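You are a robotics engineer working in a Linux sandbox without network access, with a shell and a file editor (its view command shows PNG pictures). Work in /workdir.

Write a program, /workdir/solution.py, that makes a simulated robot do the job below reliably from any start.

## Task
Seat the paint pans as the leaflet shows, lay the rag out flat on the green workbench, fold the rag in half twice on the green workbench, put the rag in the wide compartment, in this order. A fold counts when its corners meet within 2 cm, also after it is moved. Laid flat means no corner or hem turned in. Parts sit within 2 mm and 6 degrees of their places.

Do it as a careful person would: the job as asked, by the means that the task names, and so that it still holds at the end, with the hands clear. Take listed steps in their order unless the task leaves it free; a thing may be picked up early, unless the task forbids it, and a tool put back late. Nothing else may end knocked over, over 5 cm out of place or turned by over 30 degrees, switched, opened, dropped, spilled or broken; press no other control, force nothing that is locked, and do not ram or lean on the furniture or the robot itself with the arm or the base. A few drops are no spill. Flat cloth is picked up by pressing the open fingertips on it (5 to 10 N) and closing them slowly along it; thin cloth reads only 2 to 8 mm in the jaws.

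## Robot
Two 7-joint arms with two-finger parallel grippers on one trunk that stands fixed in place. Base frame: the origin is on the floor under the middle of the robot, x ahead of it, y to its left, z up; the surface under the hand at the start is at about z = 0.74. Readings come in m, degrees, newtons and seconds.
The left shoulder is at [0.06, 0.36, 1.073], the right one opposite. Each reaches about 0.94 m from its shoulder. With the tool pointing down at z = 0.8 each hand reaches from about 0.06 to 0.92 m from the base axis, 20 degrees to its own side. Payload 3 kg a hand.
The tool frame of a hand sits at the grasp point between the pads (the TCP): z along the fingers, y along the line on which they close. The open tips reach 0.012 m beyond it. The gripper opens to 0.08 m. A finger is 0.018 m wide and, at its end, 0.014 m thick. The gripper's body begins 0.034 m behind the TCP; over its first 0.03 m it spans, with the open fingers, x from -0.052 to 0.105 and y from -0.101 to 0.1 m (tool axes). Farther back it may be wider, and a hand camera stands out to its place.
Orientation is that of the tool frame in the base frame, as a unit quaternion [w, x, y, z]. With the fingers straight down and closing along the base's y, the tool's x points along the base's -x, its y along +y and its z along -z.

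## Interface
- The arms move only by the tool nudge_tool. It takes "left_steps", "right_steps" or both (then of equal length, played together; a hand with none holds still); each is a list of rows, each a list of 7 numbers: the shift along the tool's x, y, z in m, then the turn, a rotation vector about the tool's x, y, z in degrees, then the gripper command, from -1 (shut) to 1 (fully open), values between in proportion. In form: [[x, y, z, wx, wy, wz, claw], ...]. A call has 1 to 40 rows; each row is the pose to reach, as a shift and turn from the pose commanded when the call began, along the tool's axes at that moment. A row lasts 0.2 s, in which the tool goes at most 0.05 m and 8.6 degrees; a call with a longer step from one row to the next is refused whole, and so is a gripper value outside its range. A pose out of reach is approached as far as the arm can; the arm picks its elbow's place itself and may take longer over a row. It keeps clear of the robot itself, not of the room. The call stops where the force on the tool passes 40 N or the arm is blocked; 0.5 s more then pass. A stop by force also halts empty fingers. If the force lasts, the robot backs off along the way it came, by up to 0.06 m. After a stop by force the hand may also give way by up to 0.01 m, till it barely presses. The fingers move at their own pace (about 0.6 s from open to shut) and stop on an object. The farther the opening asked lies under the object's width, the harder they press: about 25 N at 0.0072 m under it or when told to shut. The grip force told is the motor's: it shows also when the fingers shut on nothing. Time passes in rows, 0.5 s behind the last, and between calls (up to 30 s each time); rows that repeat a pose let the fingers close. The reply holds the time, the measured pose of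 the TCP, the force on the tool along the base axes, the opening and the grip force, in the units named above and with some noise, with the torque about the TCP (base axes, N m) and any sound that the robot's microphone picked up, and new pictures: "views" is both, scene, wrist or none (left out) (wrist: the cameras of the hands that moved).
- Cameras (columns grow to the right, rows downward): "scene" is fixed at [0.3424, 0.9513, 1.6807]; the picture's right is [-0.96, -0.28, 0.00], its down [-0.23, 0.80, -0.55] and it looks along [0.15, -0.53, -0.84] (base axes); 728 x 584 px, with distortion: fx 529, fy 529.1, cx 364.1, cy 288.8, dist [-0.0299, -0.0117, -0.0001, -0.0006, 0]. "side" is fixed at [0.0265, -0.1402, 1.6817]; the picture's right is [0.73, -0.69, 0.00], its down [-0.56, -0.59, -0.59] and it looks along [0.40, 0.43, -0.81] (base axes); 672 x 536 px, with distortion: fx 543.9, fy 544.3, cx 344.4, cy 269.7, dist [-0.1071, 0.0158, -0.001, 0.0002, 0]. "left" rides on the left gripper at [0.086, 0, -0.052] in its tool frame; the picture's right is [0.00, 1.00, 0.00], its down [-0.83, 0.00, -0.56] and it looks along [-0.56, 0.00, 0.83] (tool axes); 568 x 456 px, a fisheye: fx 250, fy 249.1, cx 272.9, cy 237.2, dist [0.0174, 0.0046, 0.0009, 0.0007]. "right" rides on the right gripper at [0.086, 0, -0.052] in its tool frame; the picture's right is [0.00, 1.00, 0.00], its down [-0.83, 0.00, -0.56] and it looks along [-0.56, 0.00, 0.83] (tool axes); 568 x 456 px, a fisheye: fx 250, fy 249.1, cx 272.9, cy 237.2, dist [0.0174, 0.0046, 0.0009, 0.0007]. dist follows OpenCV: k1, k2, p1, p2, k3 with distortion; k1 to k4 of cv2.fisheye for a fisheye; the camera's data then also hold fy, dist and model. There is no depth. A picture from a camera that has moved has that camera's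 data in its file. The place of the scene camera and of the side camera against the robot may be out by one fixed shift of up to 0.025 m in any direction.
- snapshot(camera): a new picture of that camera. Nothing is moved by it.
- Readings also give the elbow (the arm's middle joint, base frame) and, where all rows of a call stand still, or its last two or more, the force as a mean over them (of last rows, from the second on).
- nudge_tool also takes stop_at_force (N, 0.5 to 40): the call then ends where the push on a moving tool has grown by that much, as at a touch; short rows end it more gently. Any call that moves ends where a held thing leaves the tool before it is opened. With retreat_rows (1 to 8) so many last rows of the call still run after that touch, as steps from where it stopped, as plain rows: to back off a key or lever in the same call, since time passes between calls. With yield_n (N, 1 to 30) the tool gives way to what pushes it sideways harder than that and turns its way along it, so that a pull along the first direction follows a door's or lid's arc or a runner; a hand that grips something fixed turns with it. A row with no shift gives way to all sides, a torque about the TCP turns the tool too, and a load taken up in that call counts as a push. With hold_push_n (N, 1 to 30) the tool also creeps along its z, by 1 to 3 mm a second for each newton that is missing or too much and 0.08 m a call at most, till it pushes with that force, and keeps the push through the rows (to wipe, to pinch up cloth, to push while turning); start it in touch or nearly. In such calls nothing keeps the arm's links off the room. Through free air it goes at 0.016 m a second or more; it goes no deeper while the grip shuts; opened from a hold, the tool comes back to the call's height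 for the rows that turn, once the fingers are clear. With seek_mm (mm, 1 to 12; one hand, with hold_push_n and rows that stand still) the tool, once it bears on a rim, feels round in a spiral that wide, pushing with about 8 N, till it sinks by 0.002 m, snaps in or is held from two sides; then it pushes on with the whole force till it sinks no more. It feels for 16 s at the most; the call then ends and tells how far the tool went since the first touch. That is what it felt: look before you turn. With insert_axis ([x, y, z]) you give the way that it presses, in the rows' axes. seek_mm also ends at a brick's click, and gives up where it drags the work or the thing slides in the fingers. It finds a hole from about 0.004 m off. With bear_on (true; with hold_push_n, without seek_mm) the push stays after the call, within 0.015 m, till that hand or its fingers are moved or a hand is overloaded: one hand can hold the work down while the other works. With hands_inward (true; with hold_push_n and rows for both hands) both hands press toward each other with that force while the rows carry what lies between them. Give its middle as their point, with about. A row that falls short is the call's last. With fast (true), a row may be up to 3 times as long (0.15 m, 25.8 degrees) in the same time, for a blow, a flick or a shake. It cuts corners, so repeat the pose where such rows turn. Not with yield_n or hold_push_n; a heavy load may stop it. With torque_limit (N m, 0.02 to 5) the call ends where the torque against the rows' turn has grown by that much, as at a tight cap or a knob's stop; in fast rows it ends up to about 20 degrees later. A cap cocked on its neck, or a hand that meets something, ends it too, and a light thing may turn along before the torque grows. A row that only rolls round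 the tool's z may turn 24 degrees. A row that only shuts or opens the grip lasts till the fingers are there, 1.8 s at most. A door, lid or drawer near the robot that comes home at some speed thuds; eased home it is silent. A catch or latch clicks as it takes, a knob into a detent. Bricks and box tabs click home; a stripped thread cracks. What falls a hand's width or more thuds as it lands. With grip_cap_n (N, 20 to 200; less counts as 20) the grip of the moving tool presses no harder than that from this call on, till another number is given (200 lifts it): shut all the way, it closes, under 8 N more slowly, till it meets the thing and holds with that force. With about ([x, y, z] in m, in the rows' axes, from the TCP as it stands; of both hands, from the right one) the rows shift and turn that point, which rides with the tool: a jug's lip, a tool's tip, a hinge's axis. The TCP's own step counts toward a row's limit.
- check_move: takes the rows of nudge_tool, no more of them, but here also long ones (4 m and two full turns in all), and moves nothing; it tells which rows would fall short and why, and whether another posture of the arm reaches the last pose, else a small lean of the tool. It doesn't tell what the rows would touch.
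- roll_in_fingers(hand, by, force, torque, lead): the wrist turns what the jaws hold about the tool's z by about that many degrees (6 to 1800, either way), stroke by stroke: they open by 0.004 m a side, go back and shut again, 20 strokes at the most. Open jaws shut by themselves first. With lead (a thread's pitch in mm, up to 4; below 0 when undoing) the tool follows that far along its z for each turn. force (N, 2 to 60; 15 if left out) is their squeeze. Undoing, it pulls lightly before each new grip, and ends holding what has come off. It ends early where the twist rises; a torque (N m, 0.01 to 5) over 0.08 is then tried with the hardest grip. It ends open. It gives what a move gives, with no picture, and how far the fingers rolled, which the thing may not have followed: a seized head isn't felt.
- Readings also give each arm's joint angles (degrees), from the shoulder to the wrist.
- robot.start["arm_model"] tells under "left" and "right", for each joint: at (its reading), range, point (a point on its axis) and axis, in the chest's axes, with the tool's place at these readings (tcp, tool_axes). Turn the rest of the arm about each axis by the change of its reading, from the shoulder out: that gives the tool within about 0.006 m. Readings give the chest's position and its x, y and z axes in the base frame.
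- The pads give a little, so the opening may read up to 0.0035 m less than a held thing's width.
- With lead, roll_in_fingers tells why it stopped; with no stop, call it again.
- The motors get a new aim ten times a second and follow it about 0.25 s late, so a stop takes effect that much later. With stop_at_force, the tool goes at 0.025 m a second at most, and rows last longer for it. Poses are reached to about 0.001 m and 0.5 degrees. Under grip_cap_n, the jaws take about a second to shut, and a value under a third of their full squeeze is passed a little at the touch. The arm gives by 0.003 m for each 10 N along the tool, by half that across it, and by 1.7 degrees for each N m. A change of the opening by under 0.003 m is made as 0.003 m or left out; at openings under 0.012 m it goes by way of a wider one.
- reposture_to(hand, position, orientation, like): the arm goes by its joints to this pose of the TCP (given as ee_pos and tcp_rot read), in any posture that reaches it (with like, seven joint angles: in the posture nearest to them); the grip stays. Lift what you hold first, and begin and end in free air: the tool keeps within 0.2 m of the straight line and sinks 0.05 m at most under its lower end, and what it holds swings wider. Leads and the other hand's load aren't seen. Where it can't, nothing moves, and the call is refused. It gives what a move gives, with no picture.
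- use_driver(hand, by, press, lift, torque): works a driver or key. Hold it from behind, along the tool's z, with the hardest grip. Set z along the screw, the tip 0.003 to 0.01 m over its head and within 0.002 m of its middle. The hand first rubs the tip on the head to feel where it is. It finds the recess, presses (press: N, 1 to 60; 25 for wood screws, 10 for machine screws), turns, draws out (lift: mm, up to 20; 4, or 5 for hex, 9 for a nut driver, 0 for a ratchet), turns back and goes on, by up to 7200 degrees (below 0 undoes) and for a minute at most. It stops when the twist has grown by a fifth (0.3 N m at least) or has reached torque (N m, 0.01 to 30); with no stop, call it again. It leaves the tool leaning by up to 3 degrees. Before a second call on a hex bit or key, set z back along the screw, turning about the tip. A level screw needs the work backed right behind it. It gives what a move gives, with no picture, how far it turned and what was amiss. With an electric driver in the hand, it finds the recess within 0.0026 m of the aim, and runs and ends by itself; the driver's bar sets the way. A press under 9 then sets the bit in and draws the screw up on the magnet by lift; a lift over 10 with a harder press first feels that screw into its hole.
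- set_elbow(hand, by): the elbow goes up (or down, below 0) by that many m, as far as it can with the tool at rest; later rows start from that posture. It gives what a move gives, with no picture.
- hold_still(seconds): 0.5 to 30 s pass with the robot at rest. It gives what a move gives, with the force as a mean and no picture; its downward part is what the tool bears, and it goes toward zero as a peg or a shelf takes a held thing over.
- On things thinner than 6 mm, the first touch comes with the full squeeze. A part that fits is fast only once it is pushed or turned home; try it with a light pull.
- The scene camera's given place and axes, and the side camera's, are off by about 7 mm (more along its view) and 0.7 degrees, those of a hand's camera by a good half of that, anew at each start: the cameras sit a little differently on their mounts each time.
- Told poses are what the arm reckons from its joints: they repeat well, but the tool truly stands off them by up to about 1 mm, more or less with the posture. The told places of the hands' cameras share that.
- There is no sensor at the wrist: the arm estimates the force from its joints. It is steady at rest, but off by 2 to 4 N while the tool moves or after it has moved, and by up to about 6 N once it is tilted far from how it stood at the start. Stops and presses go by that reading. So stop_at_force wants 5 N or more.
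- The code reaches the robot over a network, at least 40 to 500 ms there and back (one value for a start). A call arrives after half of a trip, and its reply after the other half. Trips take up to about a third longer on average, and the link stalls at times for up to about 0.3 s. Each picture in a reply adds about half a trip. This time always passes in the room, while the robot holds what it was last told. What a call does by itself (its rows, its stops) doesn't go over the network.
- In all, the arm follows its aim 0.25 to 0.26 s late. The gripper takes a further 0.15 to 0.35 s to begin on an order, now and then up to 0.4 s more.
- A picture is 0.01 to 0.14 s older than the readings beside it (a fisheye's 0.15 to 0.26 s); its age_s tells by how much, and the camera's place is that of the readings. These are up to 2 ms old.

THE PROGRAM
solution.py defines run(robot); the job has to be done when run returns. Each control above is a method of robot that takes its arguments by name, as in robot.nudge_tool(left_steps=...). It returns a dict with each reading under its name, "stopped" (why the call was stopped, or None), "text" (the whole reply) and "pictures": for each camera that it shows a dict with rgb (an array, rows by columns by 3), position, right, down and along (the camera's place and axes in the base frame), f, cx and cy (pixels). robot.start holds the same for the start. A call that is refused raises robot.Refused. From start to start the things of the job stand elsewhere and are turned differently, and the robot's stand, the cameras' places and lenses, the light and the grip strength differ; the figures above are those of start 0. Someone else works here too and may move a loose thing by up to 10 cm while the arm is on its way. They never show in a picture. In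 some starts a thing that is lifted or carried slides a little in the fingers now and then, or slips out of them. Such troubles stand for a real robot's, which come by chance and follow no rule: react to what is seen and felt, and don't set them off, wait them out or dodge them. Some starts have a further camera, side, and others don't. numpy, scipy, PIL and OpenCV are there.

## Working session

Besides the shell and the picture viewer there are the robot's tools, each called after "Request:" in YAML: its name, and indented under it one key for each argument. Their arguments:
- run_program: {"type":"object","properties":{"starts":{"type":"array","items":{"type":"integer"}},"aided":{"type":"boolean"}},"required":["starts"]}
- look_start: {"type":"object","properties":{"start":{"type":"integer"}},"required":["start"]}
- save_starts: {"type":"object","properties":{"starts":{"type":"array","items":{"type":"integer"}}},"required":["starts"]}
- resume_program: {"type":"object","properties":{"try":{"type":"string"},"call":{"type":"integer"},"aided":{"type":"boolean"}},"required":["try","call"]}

Start 0 reads:
clock: 0.0
left_ee_pos: [0.0681, 0.7797, 1.0523]
left_tcp_rot: [0.0, -0.001, 1.0, 0.0]
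left_ft_force: [0.0, 0.0, 0.0]
left_ft_torque: [0.0, 0.0, 0.0]
left_gripper_width: 0.0801
left_grip_force: 0.1
left_joint angles: [-86.2, -21.0, -2.5, 143.7, -1.1, 57.3, -88.0]
left_elbow: [0.054, 0.3242, 1.398]
right_ee_pos: [0.5413, 0.0916, 0.9965]
right_tcp_rot: [0.0, 0.0, 1.0, 0.0]
right_ft_force: [0.0, 0.0, 0.0]
right_ft_torque: [0.0, 0.0, 0.0]
right_gripper_width: 0.0801
right_grip_force: 0.0
right_joint angles: [38.5, 23.3, 5.3, 97.8, -2.4, 59.0, 44.6]
right_elbow: [0.212, -0.2289, 1.3309]
chest position: [-0.0, -0.0001, 1.0729]
chest axes: [[1.0, 0.0004, 0.0], [-0.0004, 1.0, 0.0], [0.0, 0.0, 1.0]]
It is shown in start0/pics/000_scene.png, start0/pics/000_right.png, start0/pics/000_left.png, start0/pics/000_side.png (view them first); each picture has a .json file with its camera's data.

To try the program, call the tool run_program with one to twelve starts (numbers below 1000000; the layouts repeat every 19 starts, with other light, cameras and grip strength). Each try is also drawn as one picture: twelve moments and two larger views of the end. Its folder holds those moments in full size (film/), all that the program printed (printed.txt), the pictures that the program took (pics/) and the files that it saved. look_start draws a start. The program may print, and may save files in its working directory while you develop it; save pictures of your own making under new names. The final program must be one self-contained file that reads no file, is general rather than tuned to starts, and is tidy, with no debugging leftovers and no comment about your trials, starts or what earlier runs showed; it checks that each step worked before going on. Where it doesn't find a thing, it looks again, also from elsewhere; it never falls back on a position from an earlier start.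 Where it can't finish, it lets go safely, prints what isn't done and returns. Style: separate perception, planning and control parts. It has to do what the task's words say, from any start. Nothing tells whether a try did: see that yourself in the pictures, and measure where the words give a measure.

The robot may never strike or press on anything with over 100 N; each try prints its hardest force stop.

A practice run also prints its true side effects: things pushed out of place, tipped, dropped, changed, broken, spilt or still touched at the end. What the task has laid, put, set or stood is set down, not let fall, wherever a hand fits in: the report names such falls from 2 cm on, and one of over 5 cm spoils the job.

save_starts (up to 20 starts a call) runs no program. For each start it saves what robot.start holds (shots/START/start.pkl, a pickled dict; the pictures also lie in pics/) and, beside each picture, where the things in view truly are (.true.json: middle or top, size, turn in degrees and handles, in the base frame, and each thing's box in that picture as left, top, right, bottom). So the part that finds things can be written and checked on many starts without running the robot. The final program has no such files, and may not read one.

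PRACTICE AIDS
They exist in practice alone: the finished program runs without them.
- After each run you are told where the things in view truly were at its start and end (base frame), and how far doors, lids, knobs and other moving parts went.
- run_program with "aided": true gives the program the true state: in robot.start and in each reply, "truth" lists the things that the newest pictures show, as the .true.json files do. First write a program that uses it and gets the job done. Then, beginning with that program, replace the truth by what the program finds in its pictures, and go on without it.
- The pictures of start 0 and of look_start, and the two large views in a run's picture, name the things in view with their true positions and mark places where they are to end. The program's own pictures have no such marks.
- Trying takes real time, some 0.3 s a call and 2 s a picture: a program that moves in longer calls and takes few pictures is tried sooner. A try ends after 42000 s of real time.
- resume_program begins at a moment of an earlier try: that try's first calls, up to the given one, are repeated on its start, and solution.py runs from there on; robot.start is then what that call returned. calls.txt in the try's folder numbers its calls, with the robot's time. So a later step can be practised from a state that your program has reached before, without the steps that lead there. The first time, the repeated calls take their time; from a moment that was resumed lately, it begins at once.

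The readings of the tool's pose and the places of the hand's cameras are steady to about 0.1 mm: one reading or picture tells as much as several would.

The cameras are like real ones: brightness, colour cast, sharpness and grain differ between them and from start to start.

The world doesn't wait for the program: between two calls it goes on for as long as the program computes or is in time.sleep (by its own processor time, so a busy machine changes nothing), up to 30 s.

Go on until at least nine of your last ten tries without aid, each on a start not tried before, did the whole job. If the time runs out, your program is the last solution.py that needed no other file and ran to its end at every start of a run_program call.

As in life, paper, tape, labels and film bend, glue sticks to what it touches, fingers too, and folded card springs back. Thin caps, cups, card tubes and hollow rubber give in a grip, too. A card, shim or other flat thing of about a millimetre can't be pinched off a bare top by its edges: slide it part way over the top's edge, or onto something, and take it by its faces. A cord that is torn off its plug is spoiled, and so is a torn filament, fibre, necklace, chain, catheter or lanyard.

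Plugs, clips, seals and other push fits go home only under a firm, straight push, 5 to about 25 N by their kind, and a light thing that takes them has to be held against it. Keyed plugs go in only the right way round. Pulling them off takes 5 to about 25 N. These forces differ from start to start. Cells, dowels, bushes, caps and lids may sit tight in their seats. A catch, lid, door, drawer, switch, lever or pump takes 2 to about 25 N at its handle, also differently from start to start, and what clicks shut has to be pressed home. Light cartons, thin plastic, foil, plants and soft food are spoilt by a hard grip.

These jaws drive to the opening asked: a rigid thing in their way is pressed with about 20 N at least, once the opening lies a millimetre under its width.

```bash
cd /workdir; ls -laR . | head -60; cat start0/pics/*.json; nproc; free -g; python3 -c "import cv2, scipy, numpy; print(cv2.__version__, scipy.__version__, numpy.__version__)"; pip list 2>/dev/null
```

```text
.:
total 16
drwxr-xr-x  4 agent agent 4096 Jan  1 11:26 .
drwxr-xr-x 22 root  root  4096 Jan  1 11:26 ..
drwxr-xr-x  2 agent agent 4096 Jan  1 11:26 pics
drwxr-xr-x  3 agent agent 4096 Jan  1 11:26 start0

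./pics:
total 8
drwxr-xr-x 2 agent agent 4096 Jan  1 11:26 .
drwxr-xr-x 4 agent agent 4096 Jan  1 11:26 ..

./start0:
total 12
drwxr-xr-x 3 agent agent 4096 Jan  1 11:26 .
drwxr-xr-x 4 agent agent 4096 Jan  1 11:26 ..
drwxr-xr-x 2 agent agent 4096 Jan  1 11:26 pics

./start0/pics:
total 1868
drwxr-xr-x 2 agent agent   4096 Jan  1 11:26 .
drwxr-xr-x 3 agent agent   4096 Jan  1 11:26 ..
-rw-r--r-- 1 agent agent    271 Jan  1  1970 000_left.json
-rw-r--r-- 1 agent agent 358988 Jan  1  1970 000_left.png
-rw-r--r-- 1 agent agent    270 Jan  1  1970 000_right.json
-rw-r--r-- 1 agent agent 303606 Jan  1  1970 000_right.png
-rw-r--r-- 1 agent agent    279 Jan  1  1970 000_scene.json
-rw-r--r-- 1 agent agent 671637 Jan  1  1970 000_scene.png
-rw-r--r-- 1 agent agent    277 Jan  1  1970 000_side.json
-rw-r--r-- 1 agent agent 545700 Jan  1  1970 000_side.png
{"position": [-0.0188, 0.7792, 1.1038], "right": [-0.0002, 1.0, 0.0021], "down": [0.8275, -0.001, 0.5614], "along": [0.5614, 0.0019, -0.8275], "f": 250.0, "cx": 272.9, "cy": 237.2, "fy": 249.1, "dist": [0.0174, 0.0046, 0.0009, 0.0007], "model": "fisheye", "age_s": 0.207}{"position": [0.4542, 0.0918, 1.0488], "right": [0.0002, 1.0, 0.0017], "down": [0.8277, -0.0011, 0.5613], "along": [0.5613, 0.0013, -0.8277], "f": 250.0, "cx": 272.9, "cy": 237.2, "fy": 249.1, "dist": [0.0174, 0.0046, 0.0009, 0.0007], "model": "fisheye", "age_s": 0.204}{"position": [0.3424, 0.9513, 1.6807], "right": [-0.9602, -0.2792, 0.0], "down": [-0.2334, 0.8029, -0.5484], "along": [0.1531, -0.5266, -0.8362], "f": 529.0, "cx": 364.1, "cy": 288.8, "fy": 529.1, "dist": [-0.0299, -0.0117, -0.0001, -0.0006, 0], "model": "radial", "age_s": 0.07}{"position": [0.0265, -0.1402, 1.6817], "right": [0.7257, -0.6881, 0.0], "down": [-0.5564, -0.5868, -0.5882], "along": [0.4047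, 0.4268, -0.8087], "f": 543.9, "cx": 344.4, "cy": 269.7, "fy": 544.3, "dist": [-0.1071, 0.0158, -0.001, 0.0002, 0], "model": "radial", "age_s": 0.091}2
               total        used        free      shared  buff/cache   available
Mem:               3           0           3           0           0           3
Swap:              0           0           0
4.12.0 1.16.1 2.3.5
```

View /workdir/start0/pics/000_scene.png

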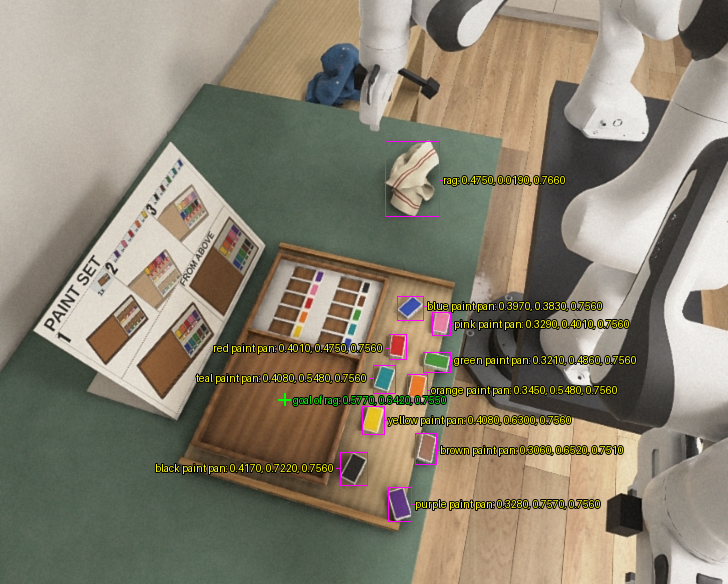

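View /workdir/start0/pics/000_side.png

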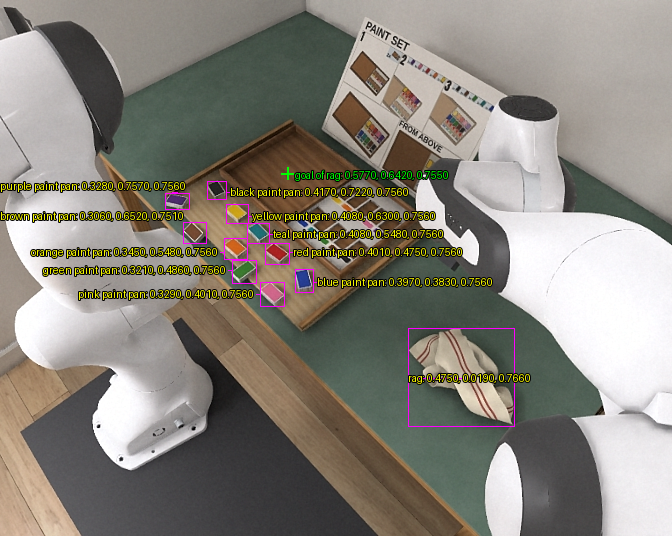

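View /workdir/start0/pics/000_right.png

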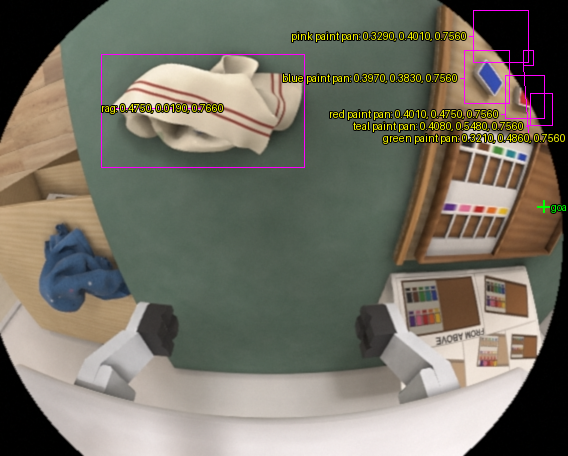

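View /workdir/start0/pics/000_left.png

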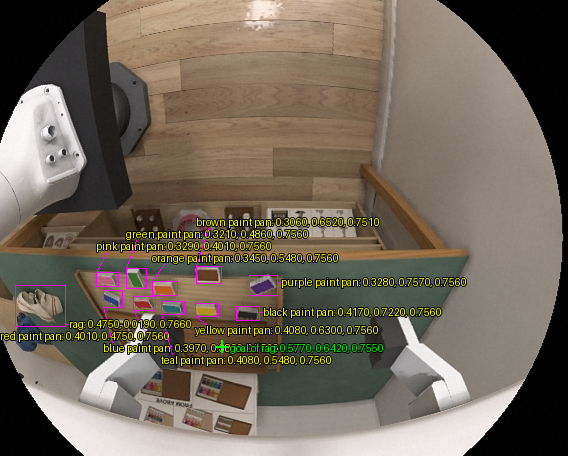

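Request:
save_starts:
  starts: [0,1,2,3,4,5,6,7,8,9,10,11,12,13,14,15,16,17,18]

```text
shots/0: start.pkl, pics/000_scene.true.json, pics/000_right.true.json, pics/000_left.true.json, pics/000_side.true.json
shots/1: start.pkl, pics/000_scene.true.json, pics/000_right.true.json, pics/000_left.true.json, pics/000_side.true.json
shots/2: start.pkl, pics/000_scene.true.json, pics/000_right.true.json, pics/000_left.true.json, pics/000_side.true.json
shots/3: start.pkl, pics/000_scene.true.json, pics/000_right.true.json, pics/000_left.true.json, pics/000_side.true.json
shots/4: start.pkl, pics/000_scene.true.json, pics/000_right.true.json, pics/000_left.true.json, pics/000_side.true.json
shots/5: start.pkl, pics/000_scene.true.json, pics/000_right.true.json, pics/000_left.true.json, pics/000_side.true.json
shots/6: start.pkl, pics/000_scene.true.json, pics/000_right.true.json, pics/000_left.true.json, pics/000_side.true.json
shots/7: start.pkl, pics/000_scene.true.json, pics/000_right.true.json, pics/000_left.true.json, pics/000_side.true.json
shots/8: start.pkl, pics/000_scene.true.json, pics/000_right.true.json, pics/000_left.true.json, pics/000_side.true.json
shots/9: start.pkl, pics/000_scene.true.json, pics/000_right.true.json, pics/000_left.true.json, pics/000_side.true.json
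shots/10: start.pkl, pics/000_scene.true.json, pics/000_right.true.json, pics/000_left.true.json, pics/000_side.true.json
shots/11: start.pkl, pics/000_scene.true.json, pics/000_right.true.json, pics/000_left.true.json, pics/000_side.true.json
shots/12: start.pkl, pics/000_scene.true.json, pics/000_right.true.json, pics/000_left.true.json, pics/000_side.true.json
shots/13: start.pkl, pics/000_scene.true.json, pics/000_right.true.json, pics/000_left.true.json, pics/000_side.true.json
shots/14: start.pkl, pics/000_scene.true.json, pics/000_right.true.json, pics/000_left.true.json, pics/000_side.true.json
shots/15: start.pkl, pics/000_scene.true.json, pics/000_right.true.json, pics/000_left.true.json, pics/000_side.true.json
shots/16: start.pkl, pics/000_scene.true.json, pics/000_right.true.json, pics/000_left.true.json, pics/000_side.true.json
shots/17: start.pkl, pics/000_scene.true.json, pics/000_right.true.json, pics/000_left.true.json, pics/000_side.true.json
shots/18: start.pkl, pics/000_scene.true.json, pics/000_right.true.json, pics/000_left.true.json, pics/000_side.true.json
```

```bash
cd /workdir; ls -R shots/1; cat shots/0/pics/000_scene.true.json; python3 -c "
import pickle,numpy as np
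s=pickle.load(open('shots/0/start.pkl','rb'))
def show(d,ind=0):
    for k,v in d.items():
        if isinstance(v,dict): print(' '*ind,k); show(v,ind+2)
        elif isinstance(v,np.ndarray) and v.size>20: print(' '*ind,k,v.shape,v.dtype)
        else: print(' '*ind,k,repr(v))
show(s)
"
```

```text
shots/1:
pics
start.pkl

shots/1/pics:
000_left.json
000_left.png
000_left.true.json
000_right.json
000_right.png
000_right.true.json
000_scene.json
000_scene.png
000_scene.true.json
000_side.json
000_side.png
000_side.true.json
{"time_s": 0.0, "things": [{"name": "yellow paint pan", "centre": [0.408, 0.63, 0.756], "size": [0.028, 0.046, 0.014], "yaw": 1.0, "tilt": 0, "foot_top_z": [0.749, 0.763], "box": [362, 406, 384, 434]}, {"name": "orange paint pan", "centre": [0.345, 0.548, 0.756], "size": [0.028, 0.046, 0.014], "yaw": 3.0, "tilt": 0, "foot_top_z": [0.749, 0.763], "box": [407, 374, 427, 402]}, {"name": "red paint pan", "centre": [0.401, 0.475, 0.756], "size": [0.028, 0.046, 0.014], "yaw": 6.0, "tilt": 0, "foot_top_z": [0.749, 0.763], "box": [389, 334, 406, 359]}, {"name": "pink paint pan", "centre": [0.329, 0.401, 0.756], "size": [0.028, 0.046, 0.014], "yaw": 2.0, "tilt": 0, "foot_top_z": [0.749, 0.763], "box": [432, 312, 450, 335]}, {"name": "purple paint pan", "centre": [0.328, 0.757, 0.756], "size": [0.028, 0.046, 0.014], "yaw": 31.0, "tilt": 0, "foot_top_z": [0.749, 0.763], "box": [388, 487, 411, 521]}, {"name": "blue paint pan", "centre": [0.397, 0.383, 0.756], "size": [0.028, 0.046, 0.014], "yaw": 150.0, "tilt": 0, "foot_top_z": [0.749, 0.763], "box": [397, 296, 423, 320]}, {"name": "teal paint pan", "centre": [0.408, 0.548, 0.756], "size": [0.028, 0.046, 0.014], "yaw": -3.0, "tilt": 0, "foot_top_z": [0.749, 0.763], "box": [373, 365, 395, 393]}, {"name": "green paint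 pan", "centre": [0.321, 0.486, 0.756], "size": [0.028, 0.046, 0.014], "yaw": 91.0, "tilt": 0, "foot_top_z": [0.749, 0.763], "box": [423, 352, 450, 372]}, {"name": "brown paint pan", "centre": [0.306, 0.652, 0.751], "size": [0.028, 0.046, 0.014], "yaw": -179.0, "tilt": 21, "foot_top_z": [0.739, 0.763], "box": [415, 433, 436, 464]}, {"name": "black paint pan", "centre": [0.417, 0.722, 0.756], "size": [0.028, 0.046, 0.014], "yaw": -11.0, "tilt": 0, "foot_top_z": [0.749, 0.763], "box": [340, 452, 367, 485]}, {"name": "rag", "centre": [0.475, 0.019, 0.766], "corners": [[0.458, -0.1, 0.767], [0.481, -0.091, 0.748], [0.529, 0.08, 0.78], [0.443, 0.127, 0.742]], "top_z": 0.803, "own_corners": [[0.517, 0.039, 0.741], [0.443, 0.127, 0.742], [0.529, 0.08, 0.78], [0.473, -0.075, 0.741]], "lies_open": 0.19, "box": [385, 141, 439, 216]}, {"name": "green workbench", "top": [0.707, 0.518, 0.74], "size": [1.425, 0.845], "yaw": 90.0}, {"name": "wide compartment", "top": [0.577, 0.642, 0.755], "size": [0.224, 0.226], "yaw": 90.0}]} stopped None
 text 'clock: 0.0\nleft_ee_pos: [0.0681, 0.7797, 1.0523]\nleft_tcp_rot: [0.0, -0.001, 1.0, 0.0]\nleft_ft_force: [0.0, 0.0, 0.0]\nleft_ft_torque: [0.0, 0.0, 0.0]\nleft_gripper_width: 0.0801\nleft_grip_force: 0.1\nleft_joint angles: [-86.2, -21.0, -2.5, 143.7, -1.1, 57.3, -88.0]\nleft_elbow: [0.054, 0.3242, 1.398]\nright_ee_pos: [0.5413, 0.0916, 0.9965]\nright_tcp_rot: [0.0, 0.0, 1.0, 0.0]\nright_ft_force: [0.0, 0.0, 0.0]\nright_ft_torque: [0.0, 0.0, 0.0]\nright_gripper_width: 0.0801\nright_grip_force: 0.0\nright_joint angles: [38.5, 23.3, 5.3, 97.8, -2.4, 59.0, 44.6]\nright_elbow: [0.212, -0.2289, 1.3309]\nchest position: [-0.0, -0.0001, 1.0729]\nchest axes: [[1.0, 0.0004, 0.0], [-0.0004, 1.0, 0.0], [0.0, 0.0, 1.0]]'
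 clock 0.0
 left_ee_pos [0.0681, 0.7797, 1.0523]
 left_tcp_rot [0.0, -0.001, 1.0, 0.0]
 left_ft_force [0.0, 0.0, 0.0]
 left_ft_torque [0.0, 0.0, 0.0]
 left_gripper_width 0.0801
 left_grip_force 0.1
 left_joint angles [-86.2, -21.0, -2.5, 143.7, -1.1, 57.3, -88.0]
 left_elbow [0.054, 0.3242, 1.398]
 right_ee_pos [0.5413, 0.0916, 0.9965]
 right_tcp_rot [0.0, 0.0, 1.0, 0.0]
 right_ft_force [0.0, 0.0, 0.0]
 right_ft_torque [0.0, 0.0, 0.0]
 right_gripper_width 0.0801
 right_grip_force 0.0
 right_joint angles [38.5, 23.3, 5.3, 97.8, -2.4, 59.0, 44.6]
 right_elbow [0.212, -0.2289, 1.3309]
 chest position [-0.0, -0.0001, 1.0729]
 chest axes [[1.0, 0.0004, 0.0], [-0.0004, 1.0, 0.0], [0.0, 0.0, 1.0]]
 pictures
   scene
     position array([0.3424, 0.9513, 1.6807])
     right array([-0.9602, -0.2792,  0.    ])
     down array([-0.2334,  0.8029, -0.5484])
     along array([ 0.1531, -0.5266, -0.8362])
     f 529.0
     cx 364.1
     cy 288.8
     fy 529.1
     dist array([-0.0299, -0.0117, -0.0001, -0.0006,  0.    ])
     model 'radial'
     age_s 0.07
     rgb (584, 728, 3) uint8
   right
     position array([0.4542, 0.0918, 1.0488])
     right array([2.0e-04, 1.0e+00, 1.7e-03])
     down array([ 0.8277, -0.0011,  0.5613])
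     along array([ 0.5613,  0.0013, -0.8277])
     f 250.0
     cx 272.9
     cy 237.2
     fy 249.1
     dist array([0.0174, 0.0046, 0.0009, 0.0007])
     model 'fisheye'
     age_s 0.204
     rgb (456, 568, 3) uint8
   left
     position array([-0.0188,  0.7792,  1.1038])
     right array([-2.0e-04,  1.0e+00,  2.1e-03])
     down array([ 0.8275, -0.001 ,  0.5614])
     along array([ 0.5614,  0.0019, -0.8275])
     f 250.0
     cx 272.9
     cy 237.2
     fy 249.1
     dist array([0.0174, 0.0046, 0.0009, 0.0007])
     model 'fisheye'
     age_s 0.207
     rgb (456, 568, 3) uint8
   side
     position array([ 0.0265, -0.1402,  1.6817])
     right array([ 0.7257, -0.6881,  0.    ])
     down array([-0.5564, -0.5868, -0.5882])
     along array([ 0.4047,  0.4268, -0.8087])
     f 543.9
     cx 344.4
     cy 269.7
     fy 544.3
     dist array([-0.1071,  0.0158, -0.001 ,  0.0002,  0.    ])
     model 'radial'
     age_s 0.091
     rgb (536, 672, 3) uint8
 arm_model
   left
     at [-86.22, -20.96, -2.52, 143.68, -1.08, 57.26, -87.95]
     range [[-164.0, 164.0], [-99.0, 99.0], [-164.0, 164.0], [6.0, 174.0], [-164.0, 164.0], [-33.0, 179.0], [-209.0, 119.0]]
     point [[0.06, 0.36, 0.0], [0.06, 0.36, 0.0], [0.0526, 0.2472, 0.2951], [0.054, 0.3243, 0.3246], [0.0653, 0.6917, 0.1863], [0.0653, 0.6917, 0.1863], [0.0684, 0.7797, 0.0793]]
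     axis [[0.0, 0.0, -1.0], [-0.9978, 0.0659, 0.0], [0.0236, 0.3569, -0.9338], [-0.9996, 0.0248, -0.0157], [-0.0294, -0.8407, 0.5407], [-0.9994, 0.035, 0.0002], [0.0001, -0.0001, 1.0]]
     slides [False, False, False, False, False, False, False]
     tcp [0.0684, 0.7797, -0.0207]
     tool_axes [[-1.0, -0.0007, 0.0001], [-0.0007, 1.0, 0.0001], [-0.0001, 0.0001, -1.0]]
   right
     at [38.52, 23.32, 5.31, 97.82, -2.45, 58.98, 44.64]
     range [[-164.0, 164.0], [-99.0, 99.0], [-164.0, 164.0], [6.0, 174.0], [-164.0, 164.0], [-33.0, 179.0], [-209.0, 119.0]]
     point [[0.06, -0.36, 0.0], [0.06, -0.36, 0.0], [0.1579, -0.2821, 0.2902], [0.2121, -0.2291, 0.2577], [0.4788, 0.0296, 0.1303], [0.4788, 0.0296, 0.1303], [0.5414, 0.0914, 0.0233]]
     axis [[0.0, 0.0, 1.0], [-0.6228, 0.7823, 0.0], [0.3098, 0.2466, 0.9183], [-0.6867, 0.726, 0.0367], [0.6094, 0.6024, -0.5155], [-0.703, 0.7112, 0.0001], [-0.0003, -0.0001, -1.0]]
     slides [False, False, False, False, False, False, False]
     tcp [0.5414, 0.0914, -0.0767]
     tool_axes [[-1.0, -0.0005, 0.0003], [-0.0005, 1.0, -0.0001], [-0.0003, -0.0001, -1.0]]
```

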